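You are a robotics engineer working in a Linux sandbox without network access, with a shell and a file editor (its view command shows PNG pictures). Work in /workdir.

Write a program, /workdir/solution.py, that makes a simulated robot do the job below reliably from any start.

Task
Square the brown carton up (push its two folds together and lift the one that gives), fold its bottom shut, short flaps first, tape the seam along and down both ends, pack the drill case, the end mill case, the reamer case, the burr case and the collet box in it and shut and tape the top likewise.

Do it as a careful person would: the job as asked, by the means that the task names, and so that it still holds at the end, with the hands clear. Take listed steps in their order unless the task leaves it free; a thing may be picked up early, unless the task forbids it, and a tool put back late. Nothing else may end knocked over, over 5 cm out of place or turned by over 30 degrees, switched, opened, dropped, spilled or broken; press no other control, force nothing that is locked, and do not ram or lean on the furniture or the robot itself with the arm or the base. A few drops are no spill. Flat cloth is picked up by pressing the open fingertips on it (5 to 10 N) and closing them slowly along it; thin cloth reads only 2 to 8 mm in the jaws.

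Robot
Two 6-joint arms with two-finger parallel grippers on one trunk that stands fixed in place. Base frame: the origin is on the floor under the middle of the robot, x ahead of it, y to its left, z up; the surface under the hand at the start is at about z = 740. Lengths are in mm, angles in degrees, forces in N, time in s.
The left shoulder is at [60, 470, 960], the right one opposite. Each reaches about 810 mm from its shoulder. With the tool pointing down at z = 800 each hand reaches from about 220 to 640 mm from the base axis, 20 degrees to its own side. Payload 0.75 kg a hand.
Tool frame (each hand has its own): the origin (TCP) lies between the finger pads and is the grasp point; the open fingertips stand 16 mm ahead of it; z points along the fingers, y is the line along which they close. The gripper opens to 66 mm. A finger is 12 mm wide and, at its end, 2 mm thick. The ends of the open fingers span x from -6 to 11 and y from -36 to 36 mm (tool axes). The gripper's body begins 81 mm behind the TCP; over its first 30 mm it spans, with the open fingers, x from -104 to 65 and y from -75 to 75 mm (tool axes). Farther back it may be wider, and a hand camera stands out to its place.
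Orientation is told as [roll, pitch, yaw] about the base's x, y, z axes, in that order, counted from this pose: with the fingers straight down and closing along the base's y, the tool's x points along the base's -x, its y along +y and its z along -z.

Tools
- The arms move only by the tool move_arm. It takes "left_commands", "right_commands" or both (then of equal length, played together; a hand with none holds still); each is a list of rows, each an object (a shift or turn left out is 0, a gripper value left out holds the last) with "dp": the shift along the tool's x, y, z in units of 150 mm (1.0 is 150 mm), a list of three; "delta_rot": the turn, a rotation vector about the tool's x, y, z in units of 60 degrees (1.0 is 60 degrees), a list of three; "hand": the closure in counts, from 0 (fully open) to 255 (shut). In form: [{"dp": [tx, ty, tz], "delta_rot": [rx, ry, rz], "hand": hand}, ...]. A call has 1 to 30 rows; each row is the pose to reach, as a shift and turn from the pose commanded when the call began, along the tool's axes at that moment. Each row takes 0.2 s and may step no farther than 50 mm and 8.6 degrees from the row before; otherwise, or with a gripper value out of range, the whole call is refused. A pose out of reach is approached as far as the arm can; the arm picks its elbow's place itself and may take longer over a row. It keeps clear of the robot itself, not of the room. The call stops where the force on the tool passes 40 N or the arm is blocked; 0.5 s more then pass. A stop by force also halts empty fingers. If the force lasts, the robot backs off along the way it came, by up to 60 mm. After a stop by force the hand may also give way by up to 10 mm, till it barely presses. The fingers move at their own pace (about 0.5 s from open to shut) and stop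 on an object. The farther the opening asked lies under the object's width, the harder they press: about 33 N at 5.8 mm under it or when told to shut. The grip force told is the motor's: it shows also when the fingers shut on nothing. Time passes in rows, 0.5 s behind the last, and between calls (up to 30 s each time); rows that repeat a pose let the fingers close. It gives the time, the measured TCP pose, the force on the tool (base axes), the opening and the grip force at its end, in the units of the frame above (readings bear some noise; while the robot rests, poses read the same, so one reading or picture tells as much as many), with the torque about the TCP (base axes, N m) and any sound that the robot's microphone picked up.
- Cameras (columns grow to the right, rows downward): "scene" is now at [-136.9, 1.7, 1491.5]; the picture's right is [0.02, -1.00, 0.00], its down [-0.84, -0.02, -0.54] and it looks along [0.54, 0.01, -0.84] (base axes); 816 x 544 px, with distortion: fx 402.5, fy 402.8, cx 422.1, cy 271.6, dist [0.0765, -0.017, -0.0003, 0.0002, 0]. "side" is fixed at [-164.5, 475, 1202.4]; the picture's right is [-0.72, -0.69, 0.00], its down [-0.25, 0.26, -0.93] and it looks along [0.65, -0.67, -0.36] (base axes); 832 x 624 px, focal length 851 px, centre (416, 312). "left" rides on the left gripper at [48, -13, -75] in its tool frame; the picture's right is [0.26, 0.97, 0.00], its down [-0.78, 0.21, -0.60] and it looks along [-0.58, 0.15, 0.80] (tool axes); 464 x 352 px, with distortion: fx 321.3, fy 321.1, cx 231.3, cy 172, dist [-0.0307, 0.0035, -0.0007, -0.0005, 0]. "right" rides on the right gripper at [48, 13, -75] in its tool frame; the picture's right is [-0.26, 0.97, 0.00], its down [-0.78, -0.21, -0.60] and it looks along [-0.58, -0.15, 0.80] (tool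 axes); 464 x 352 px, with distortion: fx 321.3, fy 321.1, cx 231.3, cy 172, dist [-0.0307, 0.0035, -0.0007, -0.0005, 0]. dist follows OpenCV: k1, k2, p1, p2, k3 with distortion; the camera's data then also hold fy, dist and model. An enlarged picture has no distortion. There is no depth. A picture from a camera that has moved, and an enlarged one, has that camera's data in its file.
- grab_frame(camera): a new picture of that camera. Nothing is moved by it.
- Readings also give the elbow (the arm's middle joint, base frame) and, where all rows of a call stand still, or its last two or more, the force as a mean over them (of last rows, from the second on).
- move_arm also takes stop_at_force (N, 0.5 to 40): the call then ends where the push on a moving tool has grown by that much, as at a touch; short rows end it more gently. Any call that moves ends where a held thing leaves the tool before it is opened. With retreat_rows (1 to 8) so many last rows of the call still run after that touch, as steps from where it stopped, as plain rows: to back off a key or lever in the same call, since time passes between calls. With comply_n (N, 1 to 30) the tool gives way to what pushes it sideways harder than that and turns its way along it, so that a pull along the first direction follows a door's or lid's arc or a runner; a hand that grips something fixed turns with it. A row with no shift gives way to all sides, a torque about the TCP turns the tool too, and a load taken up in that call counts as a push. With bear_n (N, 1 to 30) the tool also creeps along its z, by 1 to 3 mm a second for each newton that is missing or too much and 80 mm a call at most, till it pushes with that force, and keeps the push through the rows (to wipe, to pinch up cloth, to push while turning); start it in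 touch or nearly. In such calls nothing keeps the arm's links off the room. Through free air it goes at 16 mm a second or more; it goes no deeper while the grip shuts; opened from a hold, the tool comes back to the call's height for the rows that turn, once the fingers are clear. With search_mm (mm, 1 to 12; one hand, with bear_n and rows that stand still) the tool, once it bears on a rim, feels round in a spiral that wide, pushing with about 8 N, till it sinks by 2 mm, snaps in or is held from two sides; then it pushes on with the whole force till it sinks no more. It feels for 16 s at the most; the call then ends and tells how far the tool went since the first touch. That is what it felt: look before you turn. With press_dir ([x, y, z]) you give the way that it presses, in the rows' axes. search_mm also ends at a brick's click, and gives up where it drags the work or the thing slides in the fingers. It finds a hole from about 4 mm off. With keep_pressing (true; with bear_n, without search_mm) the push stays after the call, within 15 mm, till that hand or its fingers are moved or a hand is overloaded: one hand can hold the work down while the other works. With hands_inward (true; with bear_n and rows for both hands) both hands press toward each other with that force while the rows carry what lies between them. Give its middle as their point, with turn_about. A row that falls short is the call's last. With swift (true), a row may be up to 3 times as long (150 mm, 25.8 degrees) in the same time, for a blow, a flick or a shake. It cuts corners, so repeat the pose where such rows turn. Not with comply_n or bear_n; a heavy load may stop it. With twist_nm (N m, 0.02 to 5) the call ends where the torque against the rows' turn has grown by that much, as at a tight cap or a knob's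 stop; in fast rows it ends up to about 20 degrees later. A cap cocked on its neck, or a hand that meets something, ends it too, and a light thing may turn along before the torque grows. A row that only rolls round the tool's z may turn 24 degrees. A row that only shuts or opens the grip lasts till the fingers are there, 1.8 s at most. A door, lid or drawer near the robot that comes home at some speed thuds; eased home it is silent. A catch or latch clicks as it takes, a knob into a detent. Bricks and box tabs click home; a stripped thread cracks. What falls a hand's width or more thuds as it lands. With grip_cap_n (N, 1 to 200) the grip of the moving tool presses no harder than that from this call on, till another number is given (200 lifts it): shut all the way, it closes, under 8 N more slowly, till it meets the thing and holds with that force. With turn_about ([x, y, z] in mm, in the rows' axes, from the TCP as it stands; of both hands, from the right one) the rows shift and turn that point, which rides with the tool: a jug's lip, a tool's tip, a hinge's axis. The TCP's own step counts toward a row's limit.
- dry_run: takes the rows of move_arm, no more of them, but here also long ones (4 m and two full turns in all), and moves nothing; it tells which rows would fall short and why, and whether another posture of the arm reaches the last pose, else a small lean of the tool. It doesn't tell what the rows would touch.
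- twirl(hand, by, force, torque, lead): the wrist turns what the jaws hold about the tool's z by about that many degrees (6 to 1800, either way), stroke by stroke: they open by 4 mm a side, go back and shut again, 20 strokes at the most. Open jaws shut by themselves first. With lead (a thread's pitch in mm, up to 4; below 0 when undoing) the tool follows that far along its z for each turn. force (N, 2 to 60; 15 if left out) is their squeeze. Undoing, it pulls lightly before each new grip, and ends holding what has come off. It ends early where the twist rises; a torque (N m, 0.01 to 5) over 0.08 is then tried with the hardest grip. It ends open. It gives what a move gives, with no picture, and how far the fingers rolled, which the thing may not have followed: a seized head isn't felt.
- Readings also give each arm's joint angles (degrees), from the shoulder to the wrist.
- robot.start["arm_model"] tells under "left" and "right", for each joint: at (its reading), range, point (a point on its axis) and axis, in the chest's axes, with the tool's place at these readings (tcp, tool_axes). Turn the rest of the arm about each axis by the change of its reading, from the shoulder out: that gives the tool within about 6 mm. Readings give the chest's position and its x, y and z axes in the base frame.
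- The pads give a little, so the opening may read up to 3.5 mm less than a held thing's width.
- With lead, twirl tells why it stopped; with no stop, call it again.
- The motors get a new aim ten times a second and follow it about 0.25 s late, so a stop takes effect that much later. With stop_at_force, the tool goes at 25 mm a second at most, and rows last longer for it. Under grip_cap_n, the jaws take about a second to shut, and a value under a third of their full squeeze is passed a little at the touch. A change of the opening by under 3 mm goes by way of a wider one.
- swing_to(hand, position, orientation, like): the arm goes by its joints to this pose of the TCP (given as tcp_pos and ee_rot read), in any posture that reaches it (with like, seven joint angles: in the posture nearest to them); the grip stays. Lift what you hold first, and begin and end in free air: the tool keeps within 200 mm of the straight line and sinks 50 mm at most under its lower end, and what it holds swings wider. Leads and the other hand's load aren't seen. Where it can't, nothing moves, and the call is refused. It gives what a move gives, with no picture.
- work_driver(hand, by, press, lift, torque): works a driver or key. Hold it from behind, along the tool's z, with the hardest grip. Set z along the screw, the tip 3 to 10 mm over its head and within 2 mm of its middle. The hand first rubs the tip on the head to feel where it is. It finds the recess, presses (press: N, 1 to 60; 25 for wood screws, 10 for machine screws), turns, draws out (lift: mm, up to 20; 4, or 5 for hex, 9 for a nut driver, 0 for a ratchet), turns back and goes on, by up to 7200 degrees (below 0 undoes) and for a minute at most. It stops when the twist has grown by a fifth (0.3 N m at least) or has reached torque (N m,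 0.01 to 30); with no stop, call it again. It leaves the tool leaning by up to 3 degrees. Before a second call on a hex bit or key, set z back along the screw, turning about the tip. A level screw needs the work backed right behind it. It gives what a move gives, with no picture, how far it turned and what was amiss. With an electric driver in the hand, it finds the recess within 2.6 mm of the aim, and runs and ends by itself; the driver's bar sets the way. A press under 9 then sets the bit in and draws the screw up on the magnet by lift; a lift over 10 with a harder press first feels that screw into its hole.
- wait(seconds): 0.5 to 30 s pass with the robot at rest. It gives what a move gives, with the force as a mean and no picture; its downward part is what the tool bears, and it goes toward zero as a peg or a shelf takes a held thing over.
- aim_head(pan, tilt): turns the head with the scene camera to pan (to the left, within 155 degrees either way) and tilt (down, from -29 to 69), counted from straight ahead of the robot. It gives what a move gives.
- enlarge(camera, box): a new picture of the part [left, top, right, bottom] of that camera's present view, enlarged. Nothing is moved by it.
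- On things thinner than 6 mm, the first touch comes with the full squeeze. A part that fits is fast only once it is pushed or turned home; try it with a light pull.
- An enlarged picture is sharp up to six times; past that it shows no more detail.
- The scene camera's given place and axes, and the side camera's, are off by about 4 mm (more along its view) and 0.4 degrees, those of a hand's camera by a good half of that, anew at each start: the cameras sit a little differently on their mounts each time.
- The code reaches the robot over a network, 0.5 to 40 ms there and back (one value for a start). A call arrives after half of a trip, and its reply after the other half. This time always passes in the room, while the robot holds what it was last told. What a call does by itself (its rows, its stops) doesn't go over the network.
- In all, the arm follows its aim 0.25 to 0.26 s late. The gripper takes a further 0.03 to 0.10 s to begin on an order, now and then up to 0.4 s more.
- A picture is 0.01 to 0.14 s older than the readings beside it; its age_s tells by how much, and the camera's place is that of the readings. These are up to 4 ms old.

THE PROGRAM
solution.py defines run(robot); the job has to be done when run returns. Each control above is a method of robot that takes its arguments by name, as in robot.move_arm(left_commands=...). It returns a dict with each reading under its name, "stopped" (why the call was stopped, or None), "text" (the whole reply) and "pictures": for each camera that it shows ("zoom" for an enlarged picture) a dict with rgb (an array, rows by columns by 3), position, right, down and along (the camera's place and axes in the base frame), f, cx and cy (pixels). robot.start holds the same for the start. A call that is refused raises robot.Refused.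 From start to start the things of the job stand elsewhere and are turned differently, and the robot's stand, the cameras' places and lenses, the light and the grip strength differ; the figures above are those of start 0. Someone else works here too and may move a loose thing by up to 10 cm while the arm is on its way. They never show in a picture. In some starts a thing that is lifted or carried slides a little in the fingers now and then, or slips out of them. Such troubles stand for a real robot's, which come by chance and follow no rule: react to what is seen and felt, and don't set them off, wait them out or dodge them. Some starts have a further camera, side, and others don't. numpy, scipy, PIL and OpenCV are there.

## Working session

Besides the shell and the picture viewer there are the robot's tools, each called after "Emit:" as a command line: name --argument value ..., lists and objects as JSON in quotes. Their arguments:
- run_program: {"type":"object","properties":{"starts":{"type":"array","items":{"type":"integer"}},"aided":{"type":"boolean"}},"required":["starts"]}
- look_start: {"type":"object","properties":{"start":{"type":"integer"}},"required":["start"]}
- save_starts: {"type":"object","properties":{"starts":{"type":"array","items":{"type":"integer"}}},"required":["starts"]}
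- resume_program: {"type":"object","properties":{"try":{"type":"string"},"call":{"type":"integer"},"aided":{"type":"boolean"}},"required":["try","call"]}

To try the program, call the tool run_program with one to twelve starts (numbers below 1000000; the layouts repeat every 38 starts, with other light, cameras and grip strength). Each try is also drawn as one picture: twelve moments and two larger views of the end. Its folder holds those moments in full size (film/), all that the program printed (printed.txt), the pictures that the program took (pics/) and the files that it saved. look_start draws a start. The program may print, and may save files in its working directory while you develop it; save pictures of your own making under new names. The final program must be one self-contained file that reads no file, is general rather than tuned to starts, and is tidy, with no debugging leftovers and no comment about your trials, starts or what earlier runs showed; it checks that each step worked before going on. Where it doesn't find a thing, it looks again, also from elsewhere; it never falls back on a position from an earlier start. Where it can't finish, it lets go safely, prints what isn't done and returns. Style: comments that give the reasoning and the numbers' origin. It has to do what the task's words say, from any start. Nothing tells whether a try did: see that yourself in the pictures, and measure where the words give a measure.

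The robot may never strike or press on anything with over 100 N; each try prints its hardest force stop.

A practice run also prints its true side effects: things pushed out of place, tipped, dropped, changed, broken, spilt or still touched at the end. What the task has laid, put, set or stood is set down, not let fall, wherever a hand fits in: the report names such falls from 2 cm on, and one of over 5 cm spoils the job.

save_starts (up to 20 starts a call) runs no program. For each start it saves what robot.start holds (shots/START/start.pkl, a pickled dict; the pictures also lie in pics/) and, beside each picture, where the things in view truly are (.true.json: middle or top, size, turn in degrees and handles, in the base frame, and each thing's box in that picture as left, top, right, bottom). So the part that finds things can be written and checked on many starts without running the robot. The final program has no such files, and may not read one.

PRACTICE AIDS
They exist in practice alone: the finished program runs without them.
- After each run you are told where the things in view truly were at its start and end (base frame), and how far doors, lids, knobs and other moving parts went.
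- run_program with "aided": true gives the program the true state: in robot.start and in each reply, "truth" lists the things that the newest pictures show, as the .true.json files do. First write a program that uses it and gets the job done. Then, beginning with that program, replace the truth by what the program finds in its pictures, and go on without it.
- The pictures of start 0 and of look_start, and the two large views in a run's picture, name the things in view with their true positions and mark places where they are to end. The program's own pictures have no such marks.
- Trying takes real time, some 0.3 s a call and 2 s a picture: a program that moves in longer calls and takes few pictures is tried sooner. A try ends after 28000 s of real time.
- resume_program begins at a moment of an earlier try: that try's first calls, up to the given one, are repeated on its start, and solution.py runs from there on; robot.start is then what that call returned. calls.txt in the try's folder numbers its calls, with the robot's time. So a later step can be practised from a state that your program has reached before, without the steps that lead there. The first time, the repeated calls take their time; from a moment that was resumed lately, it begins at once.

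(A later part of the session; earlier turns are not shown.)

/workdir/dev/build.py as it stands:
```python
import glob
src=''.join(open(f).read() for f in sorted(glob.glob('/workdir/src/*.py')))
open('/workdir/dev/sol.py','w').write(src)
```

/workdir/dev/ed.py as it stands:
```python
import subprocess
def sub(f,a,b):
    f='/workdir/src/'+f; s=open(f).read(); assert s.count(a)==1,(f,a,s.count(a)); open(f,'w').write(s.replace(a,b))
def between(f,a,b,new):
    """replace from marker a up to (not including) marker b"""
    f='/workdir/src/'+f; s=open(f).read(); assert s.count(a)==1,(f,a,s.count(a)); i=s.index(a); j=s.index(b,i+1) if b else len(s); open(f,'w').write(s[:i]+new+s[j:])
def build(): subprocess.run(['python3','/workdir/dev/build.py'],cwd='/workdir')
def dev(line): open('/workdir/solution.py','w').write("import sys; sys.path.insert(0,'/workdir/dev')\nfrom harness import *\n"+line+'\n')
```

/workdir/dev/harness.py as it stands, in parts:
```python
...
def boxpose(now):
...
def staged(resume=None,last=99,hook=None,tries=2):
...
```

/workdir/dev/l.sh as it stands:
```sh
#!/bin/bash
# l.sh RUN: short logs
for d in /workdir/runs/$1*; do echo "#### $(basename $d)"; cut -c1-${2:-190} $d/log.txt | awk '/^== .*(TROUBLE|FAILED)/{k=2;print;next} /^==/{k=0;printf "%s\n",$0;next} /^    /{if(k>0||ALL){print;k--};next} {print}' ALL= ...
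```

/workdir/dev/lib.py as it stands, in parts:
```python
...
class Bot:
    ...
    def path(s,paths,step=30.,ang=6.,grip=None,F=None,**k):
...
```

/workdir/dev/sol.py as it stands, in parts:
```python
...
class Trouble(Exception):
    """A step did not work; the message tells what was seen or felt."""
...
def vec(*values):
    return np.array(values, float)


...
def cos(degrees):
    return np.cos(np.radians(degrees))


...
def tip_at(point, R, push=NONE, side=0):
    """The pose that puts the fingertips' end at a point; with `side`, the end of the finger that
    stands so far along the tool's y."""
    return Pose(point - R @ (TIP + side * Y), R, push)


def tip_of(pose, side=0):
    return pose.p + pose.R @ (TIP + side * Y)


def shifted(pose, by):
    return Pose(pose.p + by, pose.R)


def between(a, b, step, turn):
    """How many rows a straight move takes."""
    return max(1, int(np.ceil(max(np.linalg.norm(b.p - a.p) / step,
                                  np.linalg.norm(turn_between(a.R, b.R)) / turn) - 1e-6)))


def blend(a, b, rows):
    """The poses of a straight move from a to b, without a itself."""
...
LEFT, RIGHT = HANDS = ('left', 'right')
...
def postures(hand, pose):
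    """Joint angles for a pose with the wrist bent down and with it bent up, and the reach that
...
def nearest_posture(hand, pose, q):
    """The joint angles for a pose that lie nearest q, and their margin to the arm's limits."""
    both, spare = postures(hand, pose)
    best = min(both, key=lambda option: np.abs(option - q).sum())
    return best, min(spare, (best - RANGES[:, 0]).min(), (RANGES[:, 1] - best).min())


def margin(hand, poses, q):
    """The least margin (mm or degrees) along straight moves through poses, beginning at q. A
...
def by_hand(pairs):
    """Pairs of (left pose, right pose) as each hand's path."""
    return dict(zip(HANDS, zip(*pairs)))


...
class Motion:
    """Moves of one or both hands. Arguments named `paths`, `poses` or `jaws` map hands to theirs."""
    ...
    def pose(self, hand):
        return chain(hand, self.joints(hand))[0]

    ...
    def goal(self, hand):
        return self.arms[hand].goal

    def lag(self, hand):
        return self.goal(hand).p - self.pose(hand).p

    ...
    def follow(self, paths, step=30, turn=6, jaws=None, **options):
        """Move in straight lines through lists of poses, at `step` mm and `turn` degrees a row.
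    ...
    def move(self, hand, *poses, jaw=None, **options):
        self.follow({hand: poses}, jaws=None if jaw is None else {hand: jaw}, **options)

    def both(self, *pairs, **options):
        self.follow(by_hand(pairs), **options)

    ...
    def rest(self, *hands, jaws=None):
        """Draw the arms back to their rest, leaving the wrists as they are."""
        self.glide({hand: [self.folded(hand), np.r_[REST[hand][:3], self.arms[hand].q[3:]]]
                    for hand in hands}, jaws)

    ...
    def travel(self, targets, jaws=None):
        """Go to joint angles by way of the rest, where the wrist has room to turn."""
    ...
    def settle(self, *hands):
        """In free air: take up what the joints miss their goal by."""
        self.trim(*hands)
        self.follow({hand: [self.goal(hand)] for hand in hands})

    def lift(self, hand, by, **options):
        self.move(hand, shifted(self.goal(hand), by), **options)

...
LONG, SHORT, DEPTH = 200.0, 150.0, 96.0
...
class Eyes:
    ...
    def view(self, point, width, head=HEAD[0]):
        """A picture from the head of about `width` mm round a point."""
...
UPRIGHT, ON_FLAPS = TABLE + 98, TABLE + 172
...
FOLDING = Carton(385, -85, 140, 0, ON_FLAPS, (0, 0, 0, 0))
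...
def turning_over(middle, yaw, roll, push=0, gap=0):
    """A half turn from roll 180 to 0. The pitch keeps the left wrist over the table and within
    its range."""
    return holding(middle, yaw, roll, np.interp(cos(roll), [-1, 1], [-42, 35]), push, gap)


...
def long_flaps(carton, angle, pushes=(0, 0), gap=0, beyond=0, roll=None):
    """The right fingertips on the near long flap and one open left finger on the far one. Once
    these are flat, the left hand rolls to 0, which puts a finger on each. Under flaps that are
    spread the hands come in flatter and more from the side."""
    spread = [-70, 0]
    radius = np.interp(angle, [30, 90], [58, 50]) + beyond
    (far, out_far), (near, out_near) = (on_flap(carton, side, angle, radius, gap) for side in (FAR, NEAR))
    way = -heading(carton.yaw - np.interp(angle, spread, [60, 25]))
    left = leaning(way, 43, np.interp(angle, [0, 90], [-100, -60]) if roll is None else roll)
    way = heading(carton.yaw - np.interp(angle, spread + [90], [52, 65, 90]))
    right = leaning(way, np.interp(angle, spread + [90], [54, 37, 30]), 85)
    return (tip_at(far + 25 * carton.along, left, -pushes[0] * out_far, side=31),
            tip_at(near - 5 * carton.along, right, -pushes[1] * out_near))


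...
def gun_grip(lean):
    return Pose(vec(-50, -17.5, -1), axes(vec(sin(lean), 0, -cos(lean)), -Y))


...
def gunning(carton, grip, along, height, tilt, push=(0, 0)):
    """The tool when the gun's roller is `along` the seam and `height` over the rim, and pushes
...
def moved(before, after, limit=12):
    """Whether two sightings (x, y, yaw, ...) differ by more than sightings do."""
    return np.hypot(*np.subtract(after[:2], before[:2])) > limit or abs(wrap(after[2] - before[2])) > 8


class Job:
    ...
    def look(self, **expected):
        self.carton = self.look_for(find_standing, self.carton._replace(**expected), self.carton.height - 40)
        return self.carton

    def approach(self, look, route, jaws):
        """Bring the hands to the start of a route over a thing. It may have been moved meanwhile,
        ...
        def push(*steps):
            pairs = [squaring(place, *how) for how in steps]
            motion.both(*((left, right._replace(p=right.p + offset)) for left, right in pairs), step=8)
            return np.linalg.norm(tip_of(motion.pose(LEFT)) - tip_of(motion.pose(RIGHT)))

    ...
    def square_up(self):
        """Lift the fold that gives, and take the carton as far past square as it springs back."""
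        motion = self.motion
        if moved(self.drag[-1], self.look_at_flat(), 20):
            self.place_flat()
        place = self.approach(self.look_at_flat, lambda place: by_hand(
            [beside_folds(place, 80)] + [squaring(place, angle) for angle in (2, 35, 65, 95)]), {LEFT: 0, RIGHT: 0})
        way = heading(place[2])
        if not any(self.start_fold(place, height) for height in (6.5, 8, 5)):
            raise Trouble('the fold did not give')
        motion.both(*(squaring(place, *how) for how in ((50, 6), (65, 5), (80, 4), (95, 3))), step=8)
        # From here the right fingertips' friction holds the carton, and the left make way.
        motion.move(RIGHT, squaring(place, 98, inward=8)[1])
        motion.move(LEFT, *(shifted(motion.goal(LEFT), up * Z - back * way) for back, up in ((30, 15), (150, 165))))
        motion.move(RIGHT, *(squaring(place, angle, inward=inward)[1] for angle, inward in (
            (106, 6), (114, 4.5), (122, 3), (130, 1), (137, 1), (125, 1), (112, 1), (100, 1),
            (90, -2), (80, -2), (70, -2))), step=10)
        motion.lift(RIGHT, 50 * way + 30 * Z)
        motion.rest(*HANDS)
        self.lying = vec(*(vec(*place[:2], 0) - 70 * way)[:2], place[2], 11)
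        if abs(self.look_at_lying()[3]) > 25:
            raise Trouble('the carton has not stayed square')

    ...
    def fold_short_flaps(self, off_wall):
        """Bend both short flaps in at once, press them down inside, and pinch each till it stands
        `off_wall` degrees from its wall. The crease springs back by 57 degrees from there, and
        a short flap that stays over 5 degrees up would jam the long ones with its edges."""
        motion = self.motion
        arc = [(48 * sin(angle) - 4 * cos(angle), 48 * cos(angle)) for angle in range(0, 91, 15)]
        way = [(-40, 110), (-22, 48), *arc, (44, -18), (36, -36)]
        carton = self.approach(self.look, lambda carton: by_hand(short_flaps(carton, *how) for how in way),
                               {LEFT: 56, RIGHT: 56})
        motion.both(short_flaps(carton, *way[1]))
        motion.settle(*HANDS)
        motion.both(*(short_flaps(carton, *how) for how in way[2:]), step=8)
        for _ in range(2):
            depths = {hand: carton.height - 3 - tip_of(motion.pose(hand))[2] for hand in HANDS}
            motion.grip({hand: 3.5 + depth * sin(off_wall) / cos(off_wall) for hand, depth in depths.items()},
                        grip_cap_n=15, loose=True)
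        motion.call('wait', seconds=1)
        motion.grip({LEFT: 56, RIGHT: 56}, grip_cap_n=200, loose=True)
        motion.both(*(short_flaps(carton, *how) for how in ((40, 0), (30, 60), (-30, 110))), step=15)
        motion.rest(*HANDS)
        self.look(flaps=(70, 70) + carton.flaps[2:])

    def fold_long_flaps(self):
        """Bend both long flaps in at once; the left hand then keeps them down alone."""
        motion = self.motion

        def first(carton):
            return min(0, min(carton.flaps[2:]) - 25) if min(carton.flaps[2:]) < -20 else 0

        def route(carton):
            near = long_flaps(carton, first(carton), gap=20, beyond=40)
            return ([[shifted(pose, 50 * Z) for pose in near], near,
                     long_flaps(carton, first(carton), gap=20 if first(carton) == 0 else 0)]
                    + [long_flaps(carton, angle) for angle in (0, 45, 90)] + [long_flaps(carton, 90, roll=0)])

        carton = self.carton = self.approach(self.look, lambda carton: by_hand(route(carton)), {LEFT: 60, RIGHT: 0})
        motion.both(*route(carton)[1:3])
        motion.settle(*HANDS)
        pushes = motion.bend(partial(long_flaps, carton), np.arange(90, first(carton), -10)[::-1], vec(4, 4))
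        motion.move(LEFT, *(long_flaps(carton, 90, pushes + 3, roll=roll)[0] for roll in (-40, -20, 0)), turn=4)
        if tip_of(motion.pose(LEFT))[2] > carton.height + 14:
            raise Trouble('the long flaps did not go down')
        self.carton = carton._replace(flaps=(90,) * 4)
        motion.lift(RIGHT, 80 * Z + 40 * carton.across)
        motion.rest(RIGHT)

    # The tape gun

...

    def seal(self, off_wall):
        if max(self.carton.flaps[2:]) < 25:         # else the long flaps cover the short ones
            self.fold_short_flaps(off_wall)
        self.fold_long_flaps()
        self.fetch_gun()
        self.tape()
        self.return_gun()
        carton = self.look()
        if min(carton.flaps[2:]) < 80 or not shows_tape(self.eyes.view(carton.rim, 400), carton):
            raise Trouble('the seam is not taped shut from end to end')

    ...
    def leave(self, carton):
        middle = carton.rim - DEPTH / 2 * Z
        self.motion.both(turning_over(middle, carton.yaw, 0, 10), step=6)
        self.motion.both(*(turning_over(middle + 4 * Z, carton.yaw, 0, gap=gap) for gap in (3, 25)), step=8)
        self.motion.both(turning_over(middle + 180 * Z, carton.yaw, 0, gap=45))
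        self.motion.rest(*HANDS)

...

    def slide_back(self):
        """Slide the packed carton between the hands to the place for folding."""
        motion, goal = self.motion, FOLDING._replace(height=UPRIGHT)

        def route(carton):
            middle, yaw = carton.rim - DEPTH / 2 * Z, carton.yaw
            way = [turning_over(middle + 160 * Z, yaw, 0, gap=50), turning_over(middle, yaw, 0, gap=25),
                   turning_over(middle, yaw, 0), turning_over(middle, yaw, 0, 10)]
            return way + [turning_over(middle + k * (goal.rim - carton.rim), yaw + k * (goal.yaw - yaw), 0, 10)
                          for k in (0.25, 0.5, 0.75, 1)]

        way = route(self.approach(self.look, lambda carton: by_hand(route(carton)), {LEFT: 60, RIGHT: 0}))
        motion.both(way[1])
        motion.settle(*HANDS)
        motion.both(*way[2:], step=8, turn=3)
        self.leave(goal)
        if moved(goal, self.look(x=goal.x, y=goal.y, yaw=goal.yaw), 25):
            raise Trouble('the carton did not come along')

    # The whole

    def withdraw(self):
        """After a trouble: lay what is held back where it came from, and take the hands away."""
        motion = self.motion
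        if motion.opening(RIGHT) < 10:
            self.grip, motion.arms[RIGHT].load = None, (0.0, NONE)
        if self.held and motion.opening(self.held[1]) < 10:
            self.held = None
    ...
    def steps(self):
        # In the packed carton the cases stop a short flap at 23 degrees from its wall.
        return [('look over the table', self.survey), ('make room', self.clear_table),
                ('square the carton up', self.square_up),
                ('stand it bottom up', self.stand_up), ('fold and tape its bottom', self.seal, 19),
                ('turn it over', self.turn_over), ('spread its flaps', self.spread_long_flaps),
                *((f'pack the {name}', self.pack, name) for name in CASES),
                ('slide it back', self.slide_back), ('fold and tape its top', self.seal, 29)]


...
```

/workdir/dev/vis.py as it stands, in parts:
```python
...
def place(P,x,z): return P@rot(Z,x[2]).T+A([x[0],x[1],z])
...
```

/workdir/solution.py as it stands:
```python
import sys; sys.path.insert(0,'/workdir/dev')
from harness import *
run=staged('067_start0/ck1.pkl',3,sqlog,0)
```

```bash
cd /workdir/dev; ./l.sh 067 200 1; cat tv.py | head -50
```

```text
#### 067_start0
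== [50] 0 look over the table t=119 cpu=16 heard 
    [445.0, -277.0, 742.0] -82.0 0 bbf=0 btf=0 bw=178 fbf=0 ftf=0 lbf=0 lw=2 rbf=-0
    true [ 455.9 -351.3  746.4] yaw -82.0 up [1.  0.1 0. ] th 2.0 | seen [ 456.  -349.7  -80.6]
  [65] picked burr case left (np.float64(0.0), np.float64(30.0), np.float64(0.0), np.float64(0.0)) [594.2 133.1  27.1] true [599.0, 130.0, 750.0] w 34.8
  [81] picked end mill case left (np.float64(0.0), np.float64(-10.0), np.float64(0.0), np.float64(0.0)) [414.6  79.8 153.6] true [417.0, 79.0, 752.0] w 39.4
  [97] picked reamer case left (np.float64(180.0), np.float64(20.0), np.float64(23.0), np.float64(0.0)) [512.5 -43.6  67.3] true [510.0, -49.0, 753.0] w 25.3
  [115] picked drill case left (np.float64(180.0), np.float64(0.0), np.float64(0.0), np.float64(0.0)) [349.  -47.1  28.6] true [347.0, -48.0, 751.0] w 44.9
== [125] 1 make room t=280 cpu=45 heard 
    [445.0, -277.0, 742.0] -82.0 0 bbf=0 btf=0 bw=178 fbf=0 ftf=0 lbf=0 lw=2 rbf=-0
    true [ 455.9 -351.3  746.4] yaw -82.0 up [1.  0.1 0. ] th 2.0 | seen [ 456.  -349.7  -80.6]
  [152] fold gave True 6.5
== [161] 2 square the carton up t=361 cpu=50 heard 
    [415.0, -177.0, 742.0] -89.0 0 bbf=0 btf=0 bw=108.4 rbf=-0 rtf=-0 rw=71.6
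    true [ 415.2 -200.7  814.9] yaw -89.4 up [1. 0. 0.] th 71.6 | seen [ 412.4 -196.5  -89.4   14.5]
== [177] 3 stand it bottom up t=399 cpu=55 heard 
    [319.0, -124.0, 864.0] -38.0 90 bbf=0 fbf=0.1 lbf=0 rbf=-0 rw=68.8
    true [384.9 -84.5 863.6] yaw -38.1 up [ 0. -0. -1.] th 68.8 | seen [385.5 -82.9 142.5 -22.6 912.    0.    0.    0.    0. ]
  at seal:1872 > f:101 > fold_short_flaps:1727 > grip:384 > follow:375
Trying to fold and tape its bottom: move_arm was refused: 259 is not a number from 0 to 255.
== [188] TROUBLE t=426 cpu=60 heard 
    [331.0, -132.0, 864.0] -32.0 90 bbf=-4.2 bw=114 fbf=-34.9 lbf=59.3 ltf=0 lw=65.9 rbf=15.5 rtf=-0 rw=66
    true [394.  -88.5 863.9] yaw -31.9 up [-0.  0. -1.] th 65.9 | seen [385.3 -82.8 142.5 -22.7 912.    0.    0.    0.    0. ]
  [201] NOTE  stopped in row 21 (left hand): the force on the tool passed its limit at 46 N (the readings are from
  at seal:1872 > f:101 > fold_short_flaps:1724 > both:381 > follow:375
Trying to fold and tape its bottom: stopped in row 21 (left hand): the force on the tool passed its limit at 46 N (the readings are from after the stop); the commanded pose is now the measured one.
== [202] TROUBLE t=455 cpu=64 heard 
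    [278.0, -96.0, 864.0] -55.0 90 bbf=-1.3 bw=93 fbf=-16 lbf=84 ltf=-0 lw=87 rbf=8.8 rtf=0 rw=87
    true [342.7 -55.2 863.8] yaw -54.9 up [-0. -0. -1.] th 87.0 | seen [353.  -90.9 124.5  -5.5 912.    0.    5.  -15.    0. ]
  [219] NOTE right hand out of reach, approached as far as the arm can: row 1 (row 1: the arm can't take that pose from this posture; None
  at seal:1872 > f:101 > fold_short_flaps:1730 > grip:384 > follow:375
Trying to fold and tape its bottom: a pose was out of reach.
== [220] TROUBLE t=491 cpu=68 heard 
    [258.0, -52.0, 864.0] -53.0 90 bbf=-1.2 bw=90.9 fbf=-15.8 lbf=143.7 ltf=-0 lw=89.1 rbf=6.2 rtf=0 rw=89.1
    true [320.   -6.5 864. ] yaw -53.1 up [ 0.  0. -1.] th 89.1 | seen [340.5 -55.3 126.5  -6.  912.    0.    5.  -15.    0. ]
== [221] FAILED t=491 cpu=68 heard 
    [258.0, -52.0, 864.0] -53.0 90 bbf=-1.2 bw=90.9 fbf=-15.8 lbf=143.7 ltf=-0 lw=89.1 rbf=6.2 rtf=0 rw=89.1
    true [320.   -6.5 864. ] yaw -53.1 up [ 0.  0. -1.] th 89.1 | seen [340.5 -55.3 126.5  -6.  912.    0.    5.  -15.    0. ]
#### 067_start20
== [50] 0 look over the table t=120 cpu=16 heard 
    [437.0, -156.0, 742.0] -130.0 0 btf=0 bw=178
    true [ 388.5 -213.6  746.5] yaw -130.1 up [ 0.8 -0.6  0. ] th 2.0 | seen [ 389.5 -218.8 -129.7]
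  [66] picked burr case left (np.float64(180.0), np.float64(0.0), np.float64(0.0), np.float64(0.0)) [327.7 138.5  48.8] true [322.0, 144.0, 750.0] w 35.2
  [83] picked reamer case left (np.float64(0.0), np.float64(0.0), np.float64(0.0), np.float64(0.0)) [481.3  57.2  25.9] true [476.0, 65.0, 753.0] w 25.3
== [92] 1 make room t=206 cpu=33 heard 
    [437.0, -156.0, 742.0] -130.0 0 btf=0 bw=178
    true [ 388.5 -213.6  746.5] yaw -130.1 up [ 0.8 -0.6  0. ] th 2.0 | seen [ 389.5 -218.8 -129.7]
  [121] fold gave True 6.5
== [130] 2 square the carton up t=299 cpu=39 heard 
    [388.0, -161.0, 742.0] -90.0 0 bbf=0 btf=0 bw=108 rbf=-0 rtf=-0 rw=72
    true [ 387.8 -184.   814.8] yaw -90.1 up [ 1. -0.  0.] th 72.0 | seen [ 388.2 -186.9  -90.9   14. ]
== [146] 3 stand it bottom up t=337 cpu=43 heard 
    [331.0, -137.0, 864.0] -39.0 90 bbf=0 fbf=0.2 lbf=0 rbf=-0 rw=87.1
    true [382.5 -80.1 863.6] yaw -39.5 up [ 0. -0. -1.] th 87.1 | seen [387.  -85.7 141.1  -5.1 912.    0.    0.    0.    0. ]
  [160] NOTE  stopped in row 1 (left hand): the held thing left the tool; the commanded pose is now the measured o
  [167] fold_short_flaps [326.0, -133.0, 864.0] -40.0 90 bbf=-1.4 fbf=-1.4 rbf=99.3 rw=87.4
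  [187] fold_long_flaps [333.0, -138.0, 864.0] -32.0 90 bbf=90.4 btf=0.2 bw=91.3 fbf=90.4 lbf=92.9 ltf=0 lw=88.7 rbf=91.6 rw=88.7
  [201] grip [-53.7 -17.5  -1.1] 50
  [223] NOTE heard: snap None
  [223] strip whole True
  at seal:1879
Trying to fold and tape its bottom: the seam is not taped shut from end to end.
== [241] TROUBLE t=548 cpu=67 heard eard: rip, ripheard: rip, rip, rip, ripheard: ripheard: snap
    [332.0, -130.0, 864.0] -32.0 90 bbf=90.4 bw=91.3 fbf=90.4 lbf=92.8 lw=88.7 rbf=91.5
    true [374.2 -66.  863.7] yaw -32.0 up [-0.  0. -1.] th 88.7 | seen [375.6 -70.6 148.   -5.6 912.   90.   95.   90.   90. ]
  [264] fold_long_flaps [333.0, -130.0, 864.0] -32.0 90 bbf=90.4 bw=91.3 fbf=90.4 ftf=-0.8 lbf=92.8 ltf=0 lw=88.7 rbf=91.5 rw=88.7
  [278] grip [-53.7 -17.5  -0.1] 50
  [299] strip whole True
  [300] NOTE heard: snap None
  at seal:1879
Trying to fold and tape its bottom: the seam is not taped shut from end to end.
== [317] TROUBLE t=713 cpu=77 heard  ripheard: rip, rip, rip, ripheard: ripheard: ripheard: snap
    [331.0, -123.0, 864.0] -32.0 90 bbf=90.4 bw=91.3 lbf=92.7 lw=88.7
    true [372.8 -58.3 864. ] yaw -32.0 up [ 0. -0. -1.] th 88.7 | seen [373.9 -62.9 148.   -5.6 912.   90.   95.   90.   90. ]
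  [340] fold_long_flaps [331.0, -122.0, 864.0] -32.0 90 bbf=90.4 bw=91.3 fbf=90.3 ftf=-0.5 lbf=92.7 ltf=0 lw=88.7 rbf=91.4 rw=88.7
  [354] grip [-52.3 -17.5  -0.1] 50
  [376] NOTE heard: snap None
  [376] strip whole True
== [394] 4 fold and tape its bottom t=879 cpu=88 heard  ripheard: rip, ripheard: ripheard: ripheard: ripheard: snap
    [328.0, -117.0, 864.0] -32.0 90 bbf=90.4 bw=91.3 fbf=90.2 lbf=92.6 lw=88.7 rbf=91.2
    true [369.8 -52.7 863.7] yaw -31.8 up [-0.  0. -1.] th 88.7 | seen [371.8 -57.4 148.1  -5.3 912.   90.   95.   90.   90. ]
== [412] 5 turn it over t=930 cpu=94 heard 
    [425.0, 8.0, 790.0] -89.0 90 ftf=0.3 ltf=0
    true [348.4   4.6 789.6] yaw -87.8 up [-0.  0.  1.] th 90 | seen [352.1  -1.   91.    1.2 838.    0.    0.    0.    0. ]
== [433] 6 spread its flaps t=971 cpu=101 heard 
    [425.0, 5.0, 790.0] -89.0 90 btf=-69.8 ftf=-68.6 lbf=89.8 ltf=0 lw=88.6
    true [347.8   1.7 790. ] yaw -88.6 up [ 0. -0.  1.] th 88.6 | seen [344.9  -3.4  91.1   1.4 838.    0.    0.  -65.  -60. ]
  [444] picked drill case left (np.int64(0), np.int64(18), np.int64(0), np.int64(26)) [488.8 208.5  61.6] true [482.0, 215.0, 751.0] w 44.9
== [454] 7 pack the drill case t=1006 cpu=106 heard 
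    [425.0, 5.0, 790.0] -89.0 90 ltf=0
  at pack:1609 > f:101 > pick:1551 > check_held:1558
Trying to pack the end mill case: the end mill case is not squarely in the jaws (0.0 mm).
== [465] TROUBLE t=1020 cpu=109 heard 
    [425.0, 5.0, 790.0] -89.0 90 bbf=90.1 btf=-69.8 bw=91.4 fbf=90.1 ftf=-68.6 lbf=89.8 ltf=0 lw=88.6
    true [347.8   1.7 790. ] yaw -88.6 up [-0.  0.  1.] th 88.6 | seen [345.   -3.5  91.    1.5 838.    0.    0.  -65.  -60. ]
  [480] picked end mill case left (np.int64(0), np.int64(18), np.int64(0), np.int64(26)) [273.7 265.4  90.3] true [267.0, 270.0, 752.0] w 39.6
== [490] 8 pack the end mill case t=1060 cpu=114 heard 
    [425.0, 5.0, 790.0] -89.0 90 ltf=0
  [501] picked reamer case left (np.int64(0), np.int64(12), np.int64(0), np.int64(24)) [516.4 342.5  89.6] true [508.0, 347.0, 753.0] w 25.3
== [511] 9 pack the reamer case t=1093 cpu=120 heard 
    [425.0, 5.0, 790.0] -89.0 90 ltf=0 lw=88.6
    true [347.7   1.7 789.8] yaw -88.6 up [-0.  0.  1.] th 88.6 | seen [345.   -3.5  91.    1.5 838.    0.    0.  -65.  -60. ]
  [526] picked burr case left (np.int64(0), np.int64(6), np.int64(0), np.int64(22)) [576.8 340.1  90. ] true [568.0, 347.0, 750.0] w 34.9
  [535] NOTE  stopped in row 4 (left hand): the force on the tool passed its limit at 48 N (the readings are from 
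  at pack:1611 > set_down:1567 > move:378 > follow:375 > send:351
Trying to pack the burr case: stopped in row 4 (left hand): the force on the tool passed its limit at 48 N (the readings are from after the stop); the commanded pose is now the measured one.
== [536] TROUBLE t=1131 cpu=138 heard 
    [423.0, 5.0, 790.0] -89.0 90 bbf=90.1 btf=-69.8 bw=91.4 fbf=90.1 ftf=-68.5 lbf=89.8 ltf=-2.1 lw=88.6 rbf=89.8
    true [346.4   2.  790.1] yaw -88.9 up [-0.  0.  1.] th 88.6 | seen [298.2  48.2 112.6   5.6 838.    0.    0.  -65.  -60. ]
  [565] picked burr case left (np.int64(0), np.int64(6), np.int64(0), np.int64(22)) [579.9 346.6  90.5] true [571.0, 354.0, 750.0] w 34.8
  [574] NOTE  stopped in row 3 (left hand): the force on the tool passed its limit at 53 N (the readings are from 
  at pack:1611 > set_down:1567 > move:378 > follow:375 > send:351
Trying to pack the burr case: stopped in row 3 (left hand): the force on the tool passed its limit at 53 N (the readings are from after the stop); the commanded pose is now the measured one.
== [575] TROUBLE t=1196 cpu=156 heard 
    [423.0, 5.0, 790.0] -89.0 90 bbf=90 btf=-69.7 bw=91.4 fbf=90 ftf=-68.5 lbf=89.7 ltf=2.4 lw=88.6 rbf=89.7
    true [346.4   2.  790.1] yaw -88.9 up [-0.  0.  1.] th 88.6 | seen [327.6  45.3  91.1  36.  838.    0.   -5.  -65.  -60. ]
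  [604] picked burr case left (np.int64(0), np.int64(6), np.int64(0), np.int64(22)) [581.9 350.   91. ] true [573.0, 358.0, 750.0] w 35.4
  [613] NOTE  stopped in row 4 (left hand): the force on the tool passed its limit at 51 N (the readings are from 
  at pack:1611 > set_down:1567 > move:378 > follow:375 > send:351
Trying to pack the burr case: stopped in row 4 (left hand): the force on the tool passed its limit at 51 N (the readings are from after the stop); the commanded pose is now the measured one.
== [614] TROUBLE t=1260 cpu=175 heard 
    [423.0, 5.0, 790.0] -89.0 90 bbf=90 btf=-69.8 bw=91.4 fbf=90 ftf=-68.5 lbf=89.7 ltf=3.7 lw=88.6 rbf=89.7
    true [346.4   2.  790.1] yaw -88.9 up [-0.  0.  1.] th 88.6 | seen [327.6  45.3  91.   36.  838.    0.   -5.  -65.  -60. ]
== [615] FAILED t=1260 cpu=175 heard 
    [423.0, 5.0, 790.0] -89.0 90 bbf=90 btf=-69.8 bw=91.4 fbf=90 ftf=-68.5 lbf=89.7 ltf=3.7 lw=88.6 rbf=89.7
    true [346.4   2.  790.1] yaw -88.9 up [-0.  0.  1.] th 88.6 | seen [327.6  45.3  91.   36.  838.    0.   -5.  -65.  -60. ]
import sys; sys.path.insert(0,'/workdir/dev')
from sol import *
import pickle,glob,json,time
np.set_printoptions(precision=1,suppress=True,linewidth=200)
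def things(t): return {x['name']:x for x in (t['things'] if isinstance(t,dict) else t)} if t else {}
def undist(pic):
    K=np.array([[pic['f'],0,pic['cx']],[0,pic.get('fy',pic['f']),pic['cy']],[0,0,1]]); K2=np.array([[pic['f']*2,0,pic['cx']*2-400],[0,pic['f']*2,pic['cy']*2-300],[0,0,1]])
    mx,my=cv2.initUndistortRectifyMap(K,np.array(pic['dist']),None,K2,(900,600),cv2.CV_32FC1)
    o=dict(pic); o['rgb']=cv2.remap(pic['rgb'],mx,my,cv2.INTER_CUBIC); o['f']=K2[0,0]; o['cx']=K2[0,2]; o['cy']=K2[1,2]; return o
def alltruth(s):
    T={}
    for f in glob.glob(f'/workdir/shots/{s%38}/pics/*.true.json'): T.update(things(json.load(open(f))))
    return T
def flattruth(T):
    if 'brown carton' not in T: return np.full(3,np.nan)
    c=T['brown carton']; return vec(*(vec(*c['centre'])+75*heading(c['yaw']))[:2],c['yaw'])
if __name__=='__main__':
  for s in (5,15,16):
    o=pickle.load(open('runs/044_start%d/survey.pkl'%s,'rb')); T=alltruth(s); [T.update(things(x[2])) for x in o]; w=View(o[2][1]).white
    for tag,pic,_,_ in o[1:4]:
        v=View(pic,w); t0=time.time(); out=[]
        for n in CASES:
            p=find_case(v,n)
            if p is not None: out.append((n[:4],np.r_[p[:2]-T[n]['centre'][:2],wrap(p[2]-T[n]['yaw'],90)]))
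        p=find_flat(v); out.append(('flat',None if p is None else p-flattruth(T)))
        p=find_gun(v); g=T.get('blue tape gun'); out.append(('gun',None if p is None or g is None else p-vec(*g['centre'][:2],g['yaw'])))
        print(s,tag,'%.1fs'%(time.time()-t0),' '.join(f'{a}{b}' for a,b in out))
def draw(pic,v,groups,crop=None,size=(540,400)):
    im=pic['rgb'].copy(); k=1
    if crop is not None:
        c=v.pixels(crop[0])[0]; w=crop[1]*v.scale(crop[0]); k=size[0]/w; M=np.float32([[k,0,size[0]/2-k*c[0]],[0,k,size[1]/2-k*c[1]]]); im=cv2.warpAffine(im,M,size,flags=cv2.INTER_CUBIC)
    else: k=size[0]/im.shape[1]; M=np.float32([[k,0,0],[0,k,0]]); im=cv2.warpAffine(im,M,size,flags=cv2.INTER_AREA)
    for P in groups: cv2.polylines(im,[cv2.convexHull(np.int32((v.pixels(P)@M[:,:2].T+M[:,2])*16))],True,(255,0,255),1,cv2.LINE_AA,4)
    return im
def sheet(ims,cols=3):
    from PIL import Image
    ims=list(ims); ims+=[0*ims[0]]*(-len(ims)%cols); Image.fromarray(np.vstack([np.hstack(ims[i:i+cols]) for i in range(0,len(ims),cols)])).save('/workdir/view/s.png')
def runpics(d):
    from PIL import Image
    d=glob.glob(f'/workdir/runs/{d}')[0]; o=[]
    fs=sorted(glob.glob(d+'/pics/*_zoom.png'),key=lambda f:int(f.split('/')[-1].split('_')[0])); recs=pickle.load(open(d+'/pics.pkl','rb'))
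    for f,(n,pic,*rest) in zip(fs[len(fs)-len(recs):],recs): pic['rgb']=np.array(Image.open(f).convert('RGB')); o.append((n,pic,*rest))
    return o
```

```bash
cd /workdir/runs; for f in */log.txt; do grep -H -A2 -E "^== .*(square|stand it|stand_up|square_up)" $f | grep -oE "^[0-9]+_start[0-9]+|th [0-9.]+|square|stand" | tr '\n' ' ' | sed -E 's/( [0-9]+_start[0-9]+)+//g'; echo; done | grep th
```

```text
047_start34 square th 71.0 stand th 87.1 
067_start0 square th 71.6 stand th 68.8 
067_start20 square th 72.0 stand th 87.1 
068_start0 square th 71.2 stand th 73.4 
```

```bash
cd /workdir/dev; cat >> harness.py <<'E'
def thlog(spy,job,limit=12):
    m=job.motion; follow=Motion.follow
    def f(self,paths,**k):
        if k.get('step',30)>limit: return follow(self,paths,**k)
        for row in zip(*paths.values()):
            follow(self,{h:[p] for h,p in zip(paths,row)},**k); job.eyes.view(vec(400,-130,820),620); b=boxpose(spy.now)
            if not b: print(f'[{spy.n}] none'); continue
            L=lambda p:(p-b[0])@b[1]
            print(f'[{spy.n}] t={spy.clock:.0f} th',b[2],'mid',b[0],'up',b[1][:,1],'tips in box',*[L(tip_of(m.pose(h))) for h in HANDS],'lag',*[m.lag(h) for h in HANDS],'%.0f'%np.linalg.norm(m.goal(RIGHT).push[:3]))
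    Motion.follow=f
E
python3 - <<'E'
from ed import *
dev("run=staged('067_start20/ck2.pkl',3,thlog,0)")
E
```

```text
(no output)
```

Emit:
resume_program --try "067_start20" --call 130 --aided true

```text
start 20: the program ran to its end; ended at 345 s after 36 calls; force stops 0; side effects: none; picture: runs/069_start20/film.png
truly, at the start (base frame, mm): brown carton middle [437.0, -156.0, 742.0], turned -130.0 degrees; drill case middle [482.0, 215.0, 751.0], turned 62.0 degrees; brown carton inside top [405.0, -129.0, 818.0], turned -130.0 degrees; end mill case middle [334.0, 293.0, 752.0], turned 94.0 degrees; reamer case middle [476.0, 65.0, 753.0], turned -154.0 degrees; burr case middle [322.0, 144.0, 750.0], turned -131.0 degrees; collet box middle [603.0, 226.0, 764.0], turned 64.0 degrees; brown carton left bottom flap middle [390.0, -84.0, 748.0], turned to 0.0 degrees (shut 90.0, open 0.0); brown carton front bottom flap middle [371.0, -100.0, 742.0], turned to 0.0 degrees (shut 90.0, open 0.0); brown carton left wall middle [453.0, -137.0, 748.0], turned to 2.0 degrees (shut 90.0, open 0.0); brown carton back bottom flap middle [274.0, -215.0, 751.0], turned to 0.0 degrees (shut 90.0, open 0.0); brown carton right bottom flap middle [261.0, -237.0, 744.0], turned to -0.0 degrees (shut 90.0, open 0.0); brown carton back wall middle [340.0, -271.0, 751.0], turned to 178.0 degrees (shut 90.0, open 0.0); brown carton left top flap middle [516.0, -190.0, 748.0], turned to 0.0 degrees (shut 90.0, open 0.0); brown carton front top flap middle [503.0, -211.0, 742.0], turned to 0.0 degrees (shut 90.0, open 0.0); brown carton back top flap middle [406.0, -326.0, 751.0], turned to 0.0 degrees (shut 90.0, open 0.0)
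truly, at the end (base frame, mm): brown carton middle [325.0, -132.0, 864.0], turned -38.0 degrees; drill case middle [482.0, 215.0, 751.0], turned 62.0 degrees; brown carton inside top [372.0, -71.0, 906.0], turned -38.0 degrees; end mill case middle [334.0, 293.0, 752.0], turned 94.0 degrees; reamer case middle [508.0, 347.0, 753.0], turned 90.0 degrees; burr case middle [567.0, 348.0, 750.0], turned 91.0 degrees; collet box middle [603.0, 226.0, 764.0], turned 64.0 degrees; brown carton front bottom flap middle [325.0, -132.0, 950.0], turned to 0.1 degrees (shut 90.0, open 0.0); brown carton right bottom flap middle [463.0, -144.0, 946.0], turned to -0.0 degrees (shut 90.0, open 0.0); brown carton back bottom flap middle [440.0, -30.0, 950.0], turned to 0.0 degrees (shut 90.0, open 0.0); brown carton right wall middle [463.0, -143.0, 864.0], turned to 79.0 degrees (shut 90.0, open 0.0); brown carton left bottom flap middle [302.0, -19.0, 946.0], turned to 0.0 degrees (shut 90.0, open 0.0)
truly, parts that move: brown carton left bottom flap turns from 90 (shut) to 0 (open) degrees: 0 at the start, 0 to 0 on the way, 0 at the end; brown carton front bottom flap turns from 90 (shut) to 0 (open) degrees: 0 at the start, 0 to 0.1 on the way, 0.1 at the end; brown carton left wall turns from 90 (shut) to 0 (open) degrees: 2 at the start, 2 to 97.8 on the way, 79 at the end; brown carton back bottom flap turns from 90 (shut) to 0 (open) degrees: 0 at the start, 0 to 0 on the way, 0 at the end; brown carton right bottom flap turns from 90 (shut) to 0 (open) degrees: -0 at the start, -0 to -0 on the way, -0 at the end; brown carton back wall turns from 90 (shut) to 0 (open) degrees: 178 at the start, 82.2 to 178 on the way, 101 at the end; brown carton left top flap turns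 from 90 (shut) to 0 (open) degrees: 0 at the start, 0 to 0 on the way, 0 at the end; brown carton front top flap turns from 90 (shut) to 0 (open) degrees: 0 at the start, 0 to 1 on the way, 1 at the end
```

```bash
cd /workdir/dev; cat ../runs/069*/log.txt | cut -c1-220
```

```text
[140] t=317 th 71.2 mid [ 387.7 -180.2  814.4] up [ 1. -0. -0.] tips in box [-97.8   3.9   1.1] [110.5  -1.6  -2.1] lag [-3.3 -1.3  1.2] [-0.1  1.   4.2] 0
[142] t=319 th 69.7 mid [ 388.  -181.2  814.6] up [ 1. -0. -0.] tips in box [-97.5   4.6   1.6] [110.4  -1.2  -2.6] lag [-4.2  0.1  0.9] [-0.6  1.9  4.1] 10
[144] t=321 th 65.8 mid [ 385.8 -150.9  835.9] up [ 1.  -0.  -0.1] tips in box [-97.2   4.3   1.5] [110.5  -0.6  -2.5] lag [-1.5  0.7 11.4] [-0.6  2.3  3.7] 10
[146] t=322 th 65.8 mid [ 383.3 -121.4  862.8] up [ 1.  -0.  -0.3] tips in box [-96.9   4.6   1.8] [110.    0.3  -2.5] lag [ 0.3  1.9 11. ] [0.  2.8 3.9] 10
[148] t=325 th 71.6 mid [383.2 -81.1 900.7] up [ 0.7 -0.  -0.7] tips in box [-97.1   4.2   3.4] [109.9   2.5  -1.2] lag [-0.1  2.   7.8] [-2.8  2.9  3.3] 10
[150] t=326 th 74.3 mid [383.  -82.1 902.9] up [ 0.6  0.1 -0.8] tips in box [-96.8   3.3   2.2] [110.2   2.1  -2.1] lag [0.8 3.3 6.4] [-3.1  3.3  1.8] 10
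[152] t=328 th 76.4 mid [382.  -83.9 904.1] up [ 0.4  0.2 -0.9] tips in box [-97.1   1.9   0.7] [109.5   1.8  -2.9] lag [3.9 6.1 5.2] [-3.4  3.   0.5] 10
[154] t=330 th 78.5 mid [381.  -83.2 906.2] up [ 0.2  0.1 -1. ] tips in box [-97.    1.8   0.5] [109.6   1.6  -3. ] lag [3.2 5.3 1.7] [-2.   1.9 -0.3] 10
[156] t=332 th 78.9 mid [383.2 -82.9 907.9] up [ 0.  0. -1.] tips in box [-98.1   2.   -0.9] [109.    2.4  -4. ] lag [0.6 4.3 0.1] [-2.6  2.1 -1.3] 10
[158] t=334 th 79.0 mid [382.4 -83.1 865.5] up [ 0.  0. -1.] tips in box [-98.2   2.1  -0.9] [109.1   2.4  -3.7] lag [ 1.8  4.8 -0.8] [-2.4  1.6 -1.6] 10
[160] t=336 th 79.0 mid [382.5 -81.2 864. ] up [ 0.  0. -1.] tips in box [-99.2   3.9   1. ] [110.3   1.4  -4.1] lag [-0.7  3.   1.9] [-1.1 -1.3 -0.5] 0
[162] t=337 th 79.0 mid [382.5 -81.2 864. ] up [ 0.  0. -1.] tips in box [-117.1    8.3    2.1] [127.1  -0.1  -4.8] lag [-0.2  2.1  6.2] [-0.9 -1.4 -2. ] 0
== [166] 3 stand it bottom up t=343 cpu=6 heard 
    [325.0, -132.0, 864.0] -38.0 90 bbf=0 fbf=0.1 lbf=0 rbf=-0 rw=79
    true [382.5 -81.1 863.7] yaw -37.6 up [ 0. -0. -1.] th 79.0 | seen [386.7 -86.5 142.5 -13.  912.    0.    0.    0.    0. ]
```

```bash
cd /workdir/dev; nproc; python3 - <<'E'
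from ed import *
sub('g_job.py','''(106, 6), (114, 4.5), (122, 3), (130, 1), (137, 1), (125, 1), (112, 1), (100, 1),
            (90, -2), (80, -2), (70, -2))), step=10)
        motion.lift(RIGHT, 50 * way + 30 * Z)
        motion.rest(*HANDS)
        self.lying = vec(*(vec(*place[:2], 0) - 70 * way)[:2], place[2], 11)''','''(106, 6), (114, 4.5), (122, 3), (130, 1), (136, 1), (125, 1), (112, 1), (100, 1), (92, -2))), step=10)
        motion.move(RIGHT, *(shifted(motion.goal(RIGHT), 20 * Z + back * way) for back in (0, 50)), step=10)
        motion.rest(*HANDS)
        self.lying = vec(*(vec(*place[:2], 0) - 80 * way)[:2], place[2], 3)''')
sub('g_job.py','''            motion.grip({hand: 3.5''','''            if min(depths.values()) < 15:
                raise Trouble('a short flap did not go down inside')
            motion.grip({hand: 3.5''')
between('g_job.py','    def slide_back(self):','    # The whole','''    def set_straight(self):
        """Slide the carton between the hands to the place for folding. The two left fingertips
        also bring the short wall square to the line of the push."""
        motion, goal = self.motion, FOLDING._replace(height=self.carton.height)

        def route(carton):
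            middle, yaw = carton.rim - DEPTH / 2 * Z, carton.yaw
            way = [turning_over(middle + 160 * Z, yaw, 0, gap=50), turning_over(middle, yaw, 0, gap=25),
                   turning_over(middle, yaw, 0), turning_over(middle, yaw, 0, 10)]
            return way + [turning_over(middle + k * (goal.rim - carton.rim), yaw + k * (goal.yaw - yaw), 0, 10)
                          for k in (0.25, 0.5, 0.75, 1)]

        way = route(self.approach(self.look, lambda carton: by_hand(route(carton)), {LEFT: 60, RIGHT: 0}))
        motion.both(way[1])
        motion.settle(*HANDS)
        motion.both(*way[2:], step=8, turn=3)
        self.leave(goal)
        if moved(goal, self.look(x=goal.x, y=goal.y, yaw=goal.yaw, skew=0), 25) or abs(self.carton.skew) > 10:
            raise Trouble('the carton does not stand square in its place')

''')
sub('g_job.py','''                ('slide it back', self.slide_back), ('fold''','''                ('fold''')
sub('g_job.py','''    def seal(self, off_wall):
''','''    def seal(self, off_wall):
        if moved(FOLDING, self.look(), 25) or abs(self.carton.skew) > 8:
            self.set_straight()
''')
sub('g_job.py','''        motion.lift(RIGHT, 80 * Z + 40 * carton.across)
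        motion.rest(RIGHT)
''','''        motion.lift(RIGHT, 80 * Z + 40 * carton.across)
        motion.rest(RIGHT)
''')
sub('g_job.py','''        motion = self.motion
        motion.travel({RIGHT: postures(RIGHT, gunning(self.carton''','''        motion = self.motion
        motion.travel({RIGHT: postures(RIGHT, gunning(self.carton''')
sub('g_job.py','''        self.carton = carton._replace(flaps=(90,) * 4)
        motion.lift(RIGHT, 80 * Z + 40 * carton.across)
        motion.rest(RIGHT)
''','''        motion.lift(RIGHT, 80 * Z + 40 * carton.across)
        motion.rest(RIGHT)
        self.look(flaps=(90,) * 4)
''')
sub('e_paths.py','''    return (tip_at(far + 25 * carton.along, left, -pushes[0] * out_far, side=31),
            tip_at(near - 5 * carton.along, right, -pushes[1] * out_near))''','''    # The fingertips pass each other by 30 mm, so they push along their line lest the carton turn.
    slant = 30 * cos(angle) / ((near - far) @ carton.across) * carton.along
    return (tip_at(far + 25 * carton.along, left, -pushes[0] * (out_far + slant), side=31),
            tip_at(near - 5 * carton.along, right, -pushes[1] * (out_near - slant)))''')
build()
dev("run=staged('067_start0/ck1.pkl',4,gunlog,1)")
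E
python3 - <<'E'
import sys; sys.path.insert(0,'/workdir/dev')
from sol import *
np.set_printoptions(precision=1,suppress=True,linewidth=200)
for h in (ON_FLAPS,UPRIGHT):
  for dx,dy,dyaw in ((0,0,0),(60,0,0),(-60,0,0),(0,80,0),(0,-80,0),(0,0,20),(0,0,-20),(90,0,0),(-60,80,-20)):
    c=FOLDING._replace(height=h,x=385+dx,y=-85+dy,yaw=140+dyaw); goal=FOLDING._replace(height=h)
    middle,yaw=c.rim-48*Z,c.yaw
    way = [turning_over(middle + 160 * Z, yaw, 0, gap=50), turning_over(middle, yaw, 0, gap=25),turning_over(middle, yaw, 0)]
    way+=[turning_over(middle + k * (goal.rim - c.rim), yaw + k * (goal.yaw - yaw), 0, 10) for k in (0.25, 0.5, 0.75, 1)]+[turning_over(goal.rim+132*Z,140,0,gap=45)]
    print(h,dx,dy,dyaw,[[round(margin(hand,p,q)) for q in postures(hand,p[0])[0]] for hand,p in by_hand(way).items()])
grip=gun_grip(50)
for h in (ON_FLAPS,UPRIGHT):
  for dx,dy,dyaw in ((0,0,0),(25,0,0),(-25,0,0),(0,25,0),(0,-25,0),(0,0,10),(0,0,-10)):
    c=FOLDING._replace(height=h,x=385+dx,y=-85+dy,yaw=140+dyaw)
    p=[gunning(c,grip,*a) for a in ((-170,20,285),(-150,-55,282),(-116,-58,282),(-116,14,282),(-20,14,276),(20,14,262),(45,14,235),(65,14,208),(125,14,208),(125,-44,208),(160,-40,250),(150,60,255),(0,70,275),(-130,60,285))]
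    print('gun',h,dx,dy,dyaw,round(margin(RIGHT,p,postures(RIGHT,p[0])[0][0])))
E
```

```text
2
912.0 0 0 0 [[22, 22], [22, 8]]
912.0 60 0 0 [[21, 21], [0, -1]]
912.0 -60 0 0 [[23, 23], [24, 8]]
912.0 0 80 0 [[19, 19], [17, 8]]
912.0 0 -80 0 [[23, 23], [22, 1]]
912.0 0 0 20 [[20, 20], [-8, -8]]
912.0 0 0 -20 [[-42, -78], [24, 8]]
912.0 90 0 0 [[19, 19], [-29, -29]]
912.0 -60 80 -20 [[-31, -89], [24, 8]]
838.0 0 0 0 [[22, 22], [12, 12]]
838.0 60 0 0 [[21, 21], [0, 0]]
838.0 -60 0 0 [[23, 23], [14, 12]]
838.0 0 80 0 [[12, 19], [8, 8]]
838.0 0 -80 0 [[23, 23], [14, 6]]
838.0 0 0 20 [[18, 18], [-1, -1]]
838.0 0 0 -20 [[-140, 13], [14, 12]]
838.0 90 0 0 [[19, 19], [-17, -17]]
838.0 -60 80 -20 [[-4, 16], [14, 12]]
gun 912.0 0 0 0 22
gun 912.0 25 0 0 22
gun 912.0 -25 0 0 21
gun 912.0 0 25 0 2
gun 912.0 0 -25 0 22
gun 912.0 0 0 10 -1
gun 912.0 0 0 -10 -35
gun 838.0 0 0 0 16
gun 838.0 25 0 0 17
gun 838.0 -25 0 0 15
gun 838.0 0 25 0 9
gun 838.0 0 -25 0 20
gun 838.0 0 0 10 19
gun 838.0 0 0 -10 -21
```

```bash
cd /workdir/dev; cat > tg2.py <<'E'
import sys; sys.path.insert(0,'/workdir/dev')
from sol import *
np.set_printoptions(precision=0,suppress=True,linewidth=200)
W=((-170,20,285),(-150,-55,282),(-116,-58,282),(-116,14,282),(-20,14,276),(20,14,262),(45,14,235),(65,14,208),(125,14,208),(125,-44,208),(160,-40,250),(150,60,255),(0,70,275),(-130,60,285))
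grip=gun_grip(50)
def show(c):
    p=[gunning(c,grip,*a) for a in W]; q=postures(RIGHT,p[0])[0][0]
    for w,a,b in zip(W[1:],p,p[1:]):
        m=margin(RIGHT,[a,b],q)
        for r in blend(a,b,10): q=nearest_posture(RIGHT,r,q)[0]
        print(w,round(m),q,round(postures(RIGHT,b)[1]))
if __name__=='__main__':
  show(FOLDING._replace(yaw=130)); print(); show(FOLDING._replace(yaw=150))
  for h in (ON_FLAPS,UPRIGHT):
    for x,y in ((385,-85),(365,-85),(405,-85),(385,-105),(385,-65)):
        o=[]
        for yaw in range(128,160,3):
            c=FOLDING._replace(height=h,x=x,y=y,yaw=yaw); p=[gunning(c,grip,*a) for a in W]
            o.append(round(margin(RIGHT,p,postures(RIGHT,p[0])[0][0])))
        print(h,x,y,o)
E
python3 tg2.py
```

```text
(-150, -55, 282) 25 [ 16.  10.  91.  33.  49. -35.] 141
(-116, -58, 282) 28 [ 20.   8.  95.  31.  46. -31.] 154
(-116, 14, 282) 26 [ 20.   6.  83.  26.  57. -23.] 114
(-20, 14, 276) 25 [40.  2. 87.  6. 51. -0.] 127
(20, 14, 262) 23 [ 58.   6.  81. -21.  58.  21.] 108
(45, 14, 235) 24 [ 79.  24.  63. -49.  80.  29.] 60
(65, 14, 208) 11 [ 90.  53.  33. -69.  98.  17.] 11
(125, 14, 208) -35 [ 94.  65.  11. -71. 104.   9.] -35
(125, -44, 208) -35 [ 94.  70.  11. -70. 103.  14.] -23
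(160, -40, 250) -23 [ 82.  29.  59. -40.  74.  40.] 51
(150, 60, 255) 17 [ 78.  28.  38. -34.  87.  27.] 17
(0, 70, 275) 17 [44.  3. 74.  2. 63.  5.] 88
(-130, 60, 285) 26 [ 16.   9.  71.  29.  68. -22.] 80

(-150, -55, 282) -1 [ 17.  30.  60.  37.  69. -46.] 54
(-116, -58, 282) 25 [ 20.  25.  69.  37.  64. -46.] 75
(-116, 14, 282) 24 [ 20.  26.  54.  34.  75. -37.] 41
(-20, 14, 276) 24 [ 34.  10.  77.  24.  60. -29.] 95
(20, 14, 262) 23 [ 52.   2.  85.  -1.  52. -11.] 120
(45, 14, 235) 21 [ 79.   6.  89. -47.  59.  21.] 134
(65, 14, 208) 24 [ 96.  22.  87. -72.  76.  34.] 126
(125, 14, 208) 26 [101.  30.  75. -70.  83.  32.] 90
(125, -44, 208) 27 [101.  33.  80. -71.  80.  40.] 105
(160, -40, 250) 25 [ 83.   8.  89. -37.  55.  31.] 135
(150, 60, 255) 26 [ 78.   6.  72. -25.  67.  15.] 82
(0, 70, 275) 25 [ 38.   9.  66.  19.  69. -22.] 67
(-130, 60, 285) 2 [ 17.  40.  21.  36.  94. -27.] 2
912.0 385 -85 [-47, -29, -11, 7, 22, 22, 17, 4, -10, -23, -36]
912.0 365 -85 [-48, -31, -13, 5, 21, 22, 22, 21, 7, -6, -19]
912.0 405 -85 [-46, -28, -10, 9, 22, 14, 0, -13, -27, -40, -53]
912.0 385 -105 [-27, -10, 8, 22, 22, 22, 21, 8, -6, -19, -31]
912.0 385 -65 [-66, -48, -30, -12, 7, 22, 13, -1, -14, -28, -41]
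838.0 385 -85 [-33, -15, 3, 11, 16, 20, 20, 19, 19, 8, -5]
838.0 365 -85 [-34, -16, 1, 10, 16, 20, 20, 19, 19, 18, 12]
838.0 405 -85 [-32, -14, 4, 12, 17, 20, 20, 19, 4, -10, -23]
838.0 385 -105 [-13, 4, 11, 17, 20, 19, 19, 19, 18, 13, 0]
838.0 385 -65 [-53, -35, -16, 3, 11, 16, 20, 20, 17, 3, -11]
```

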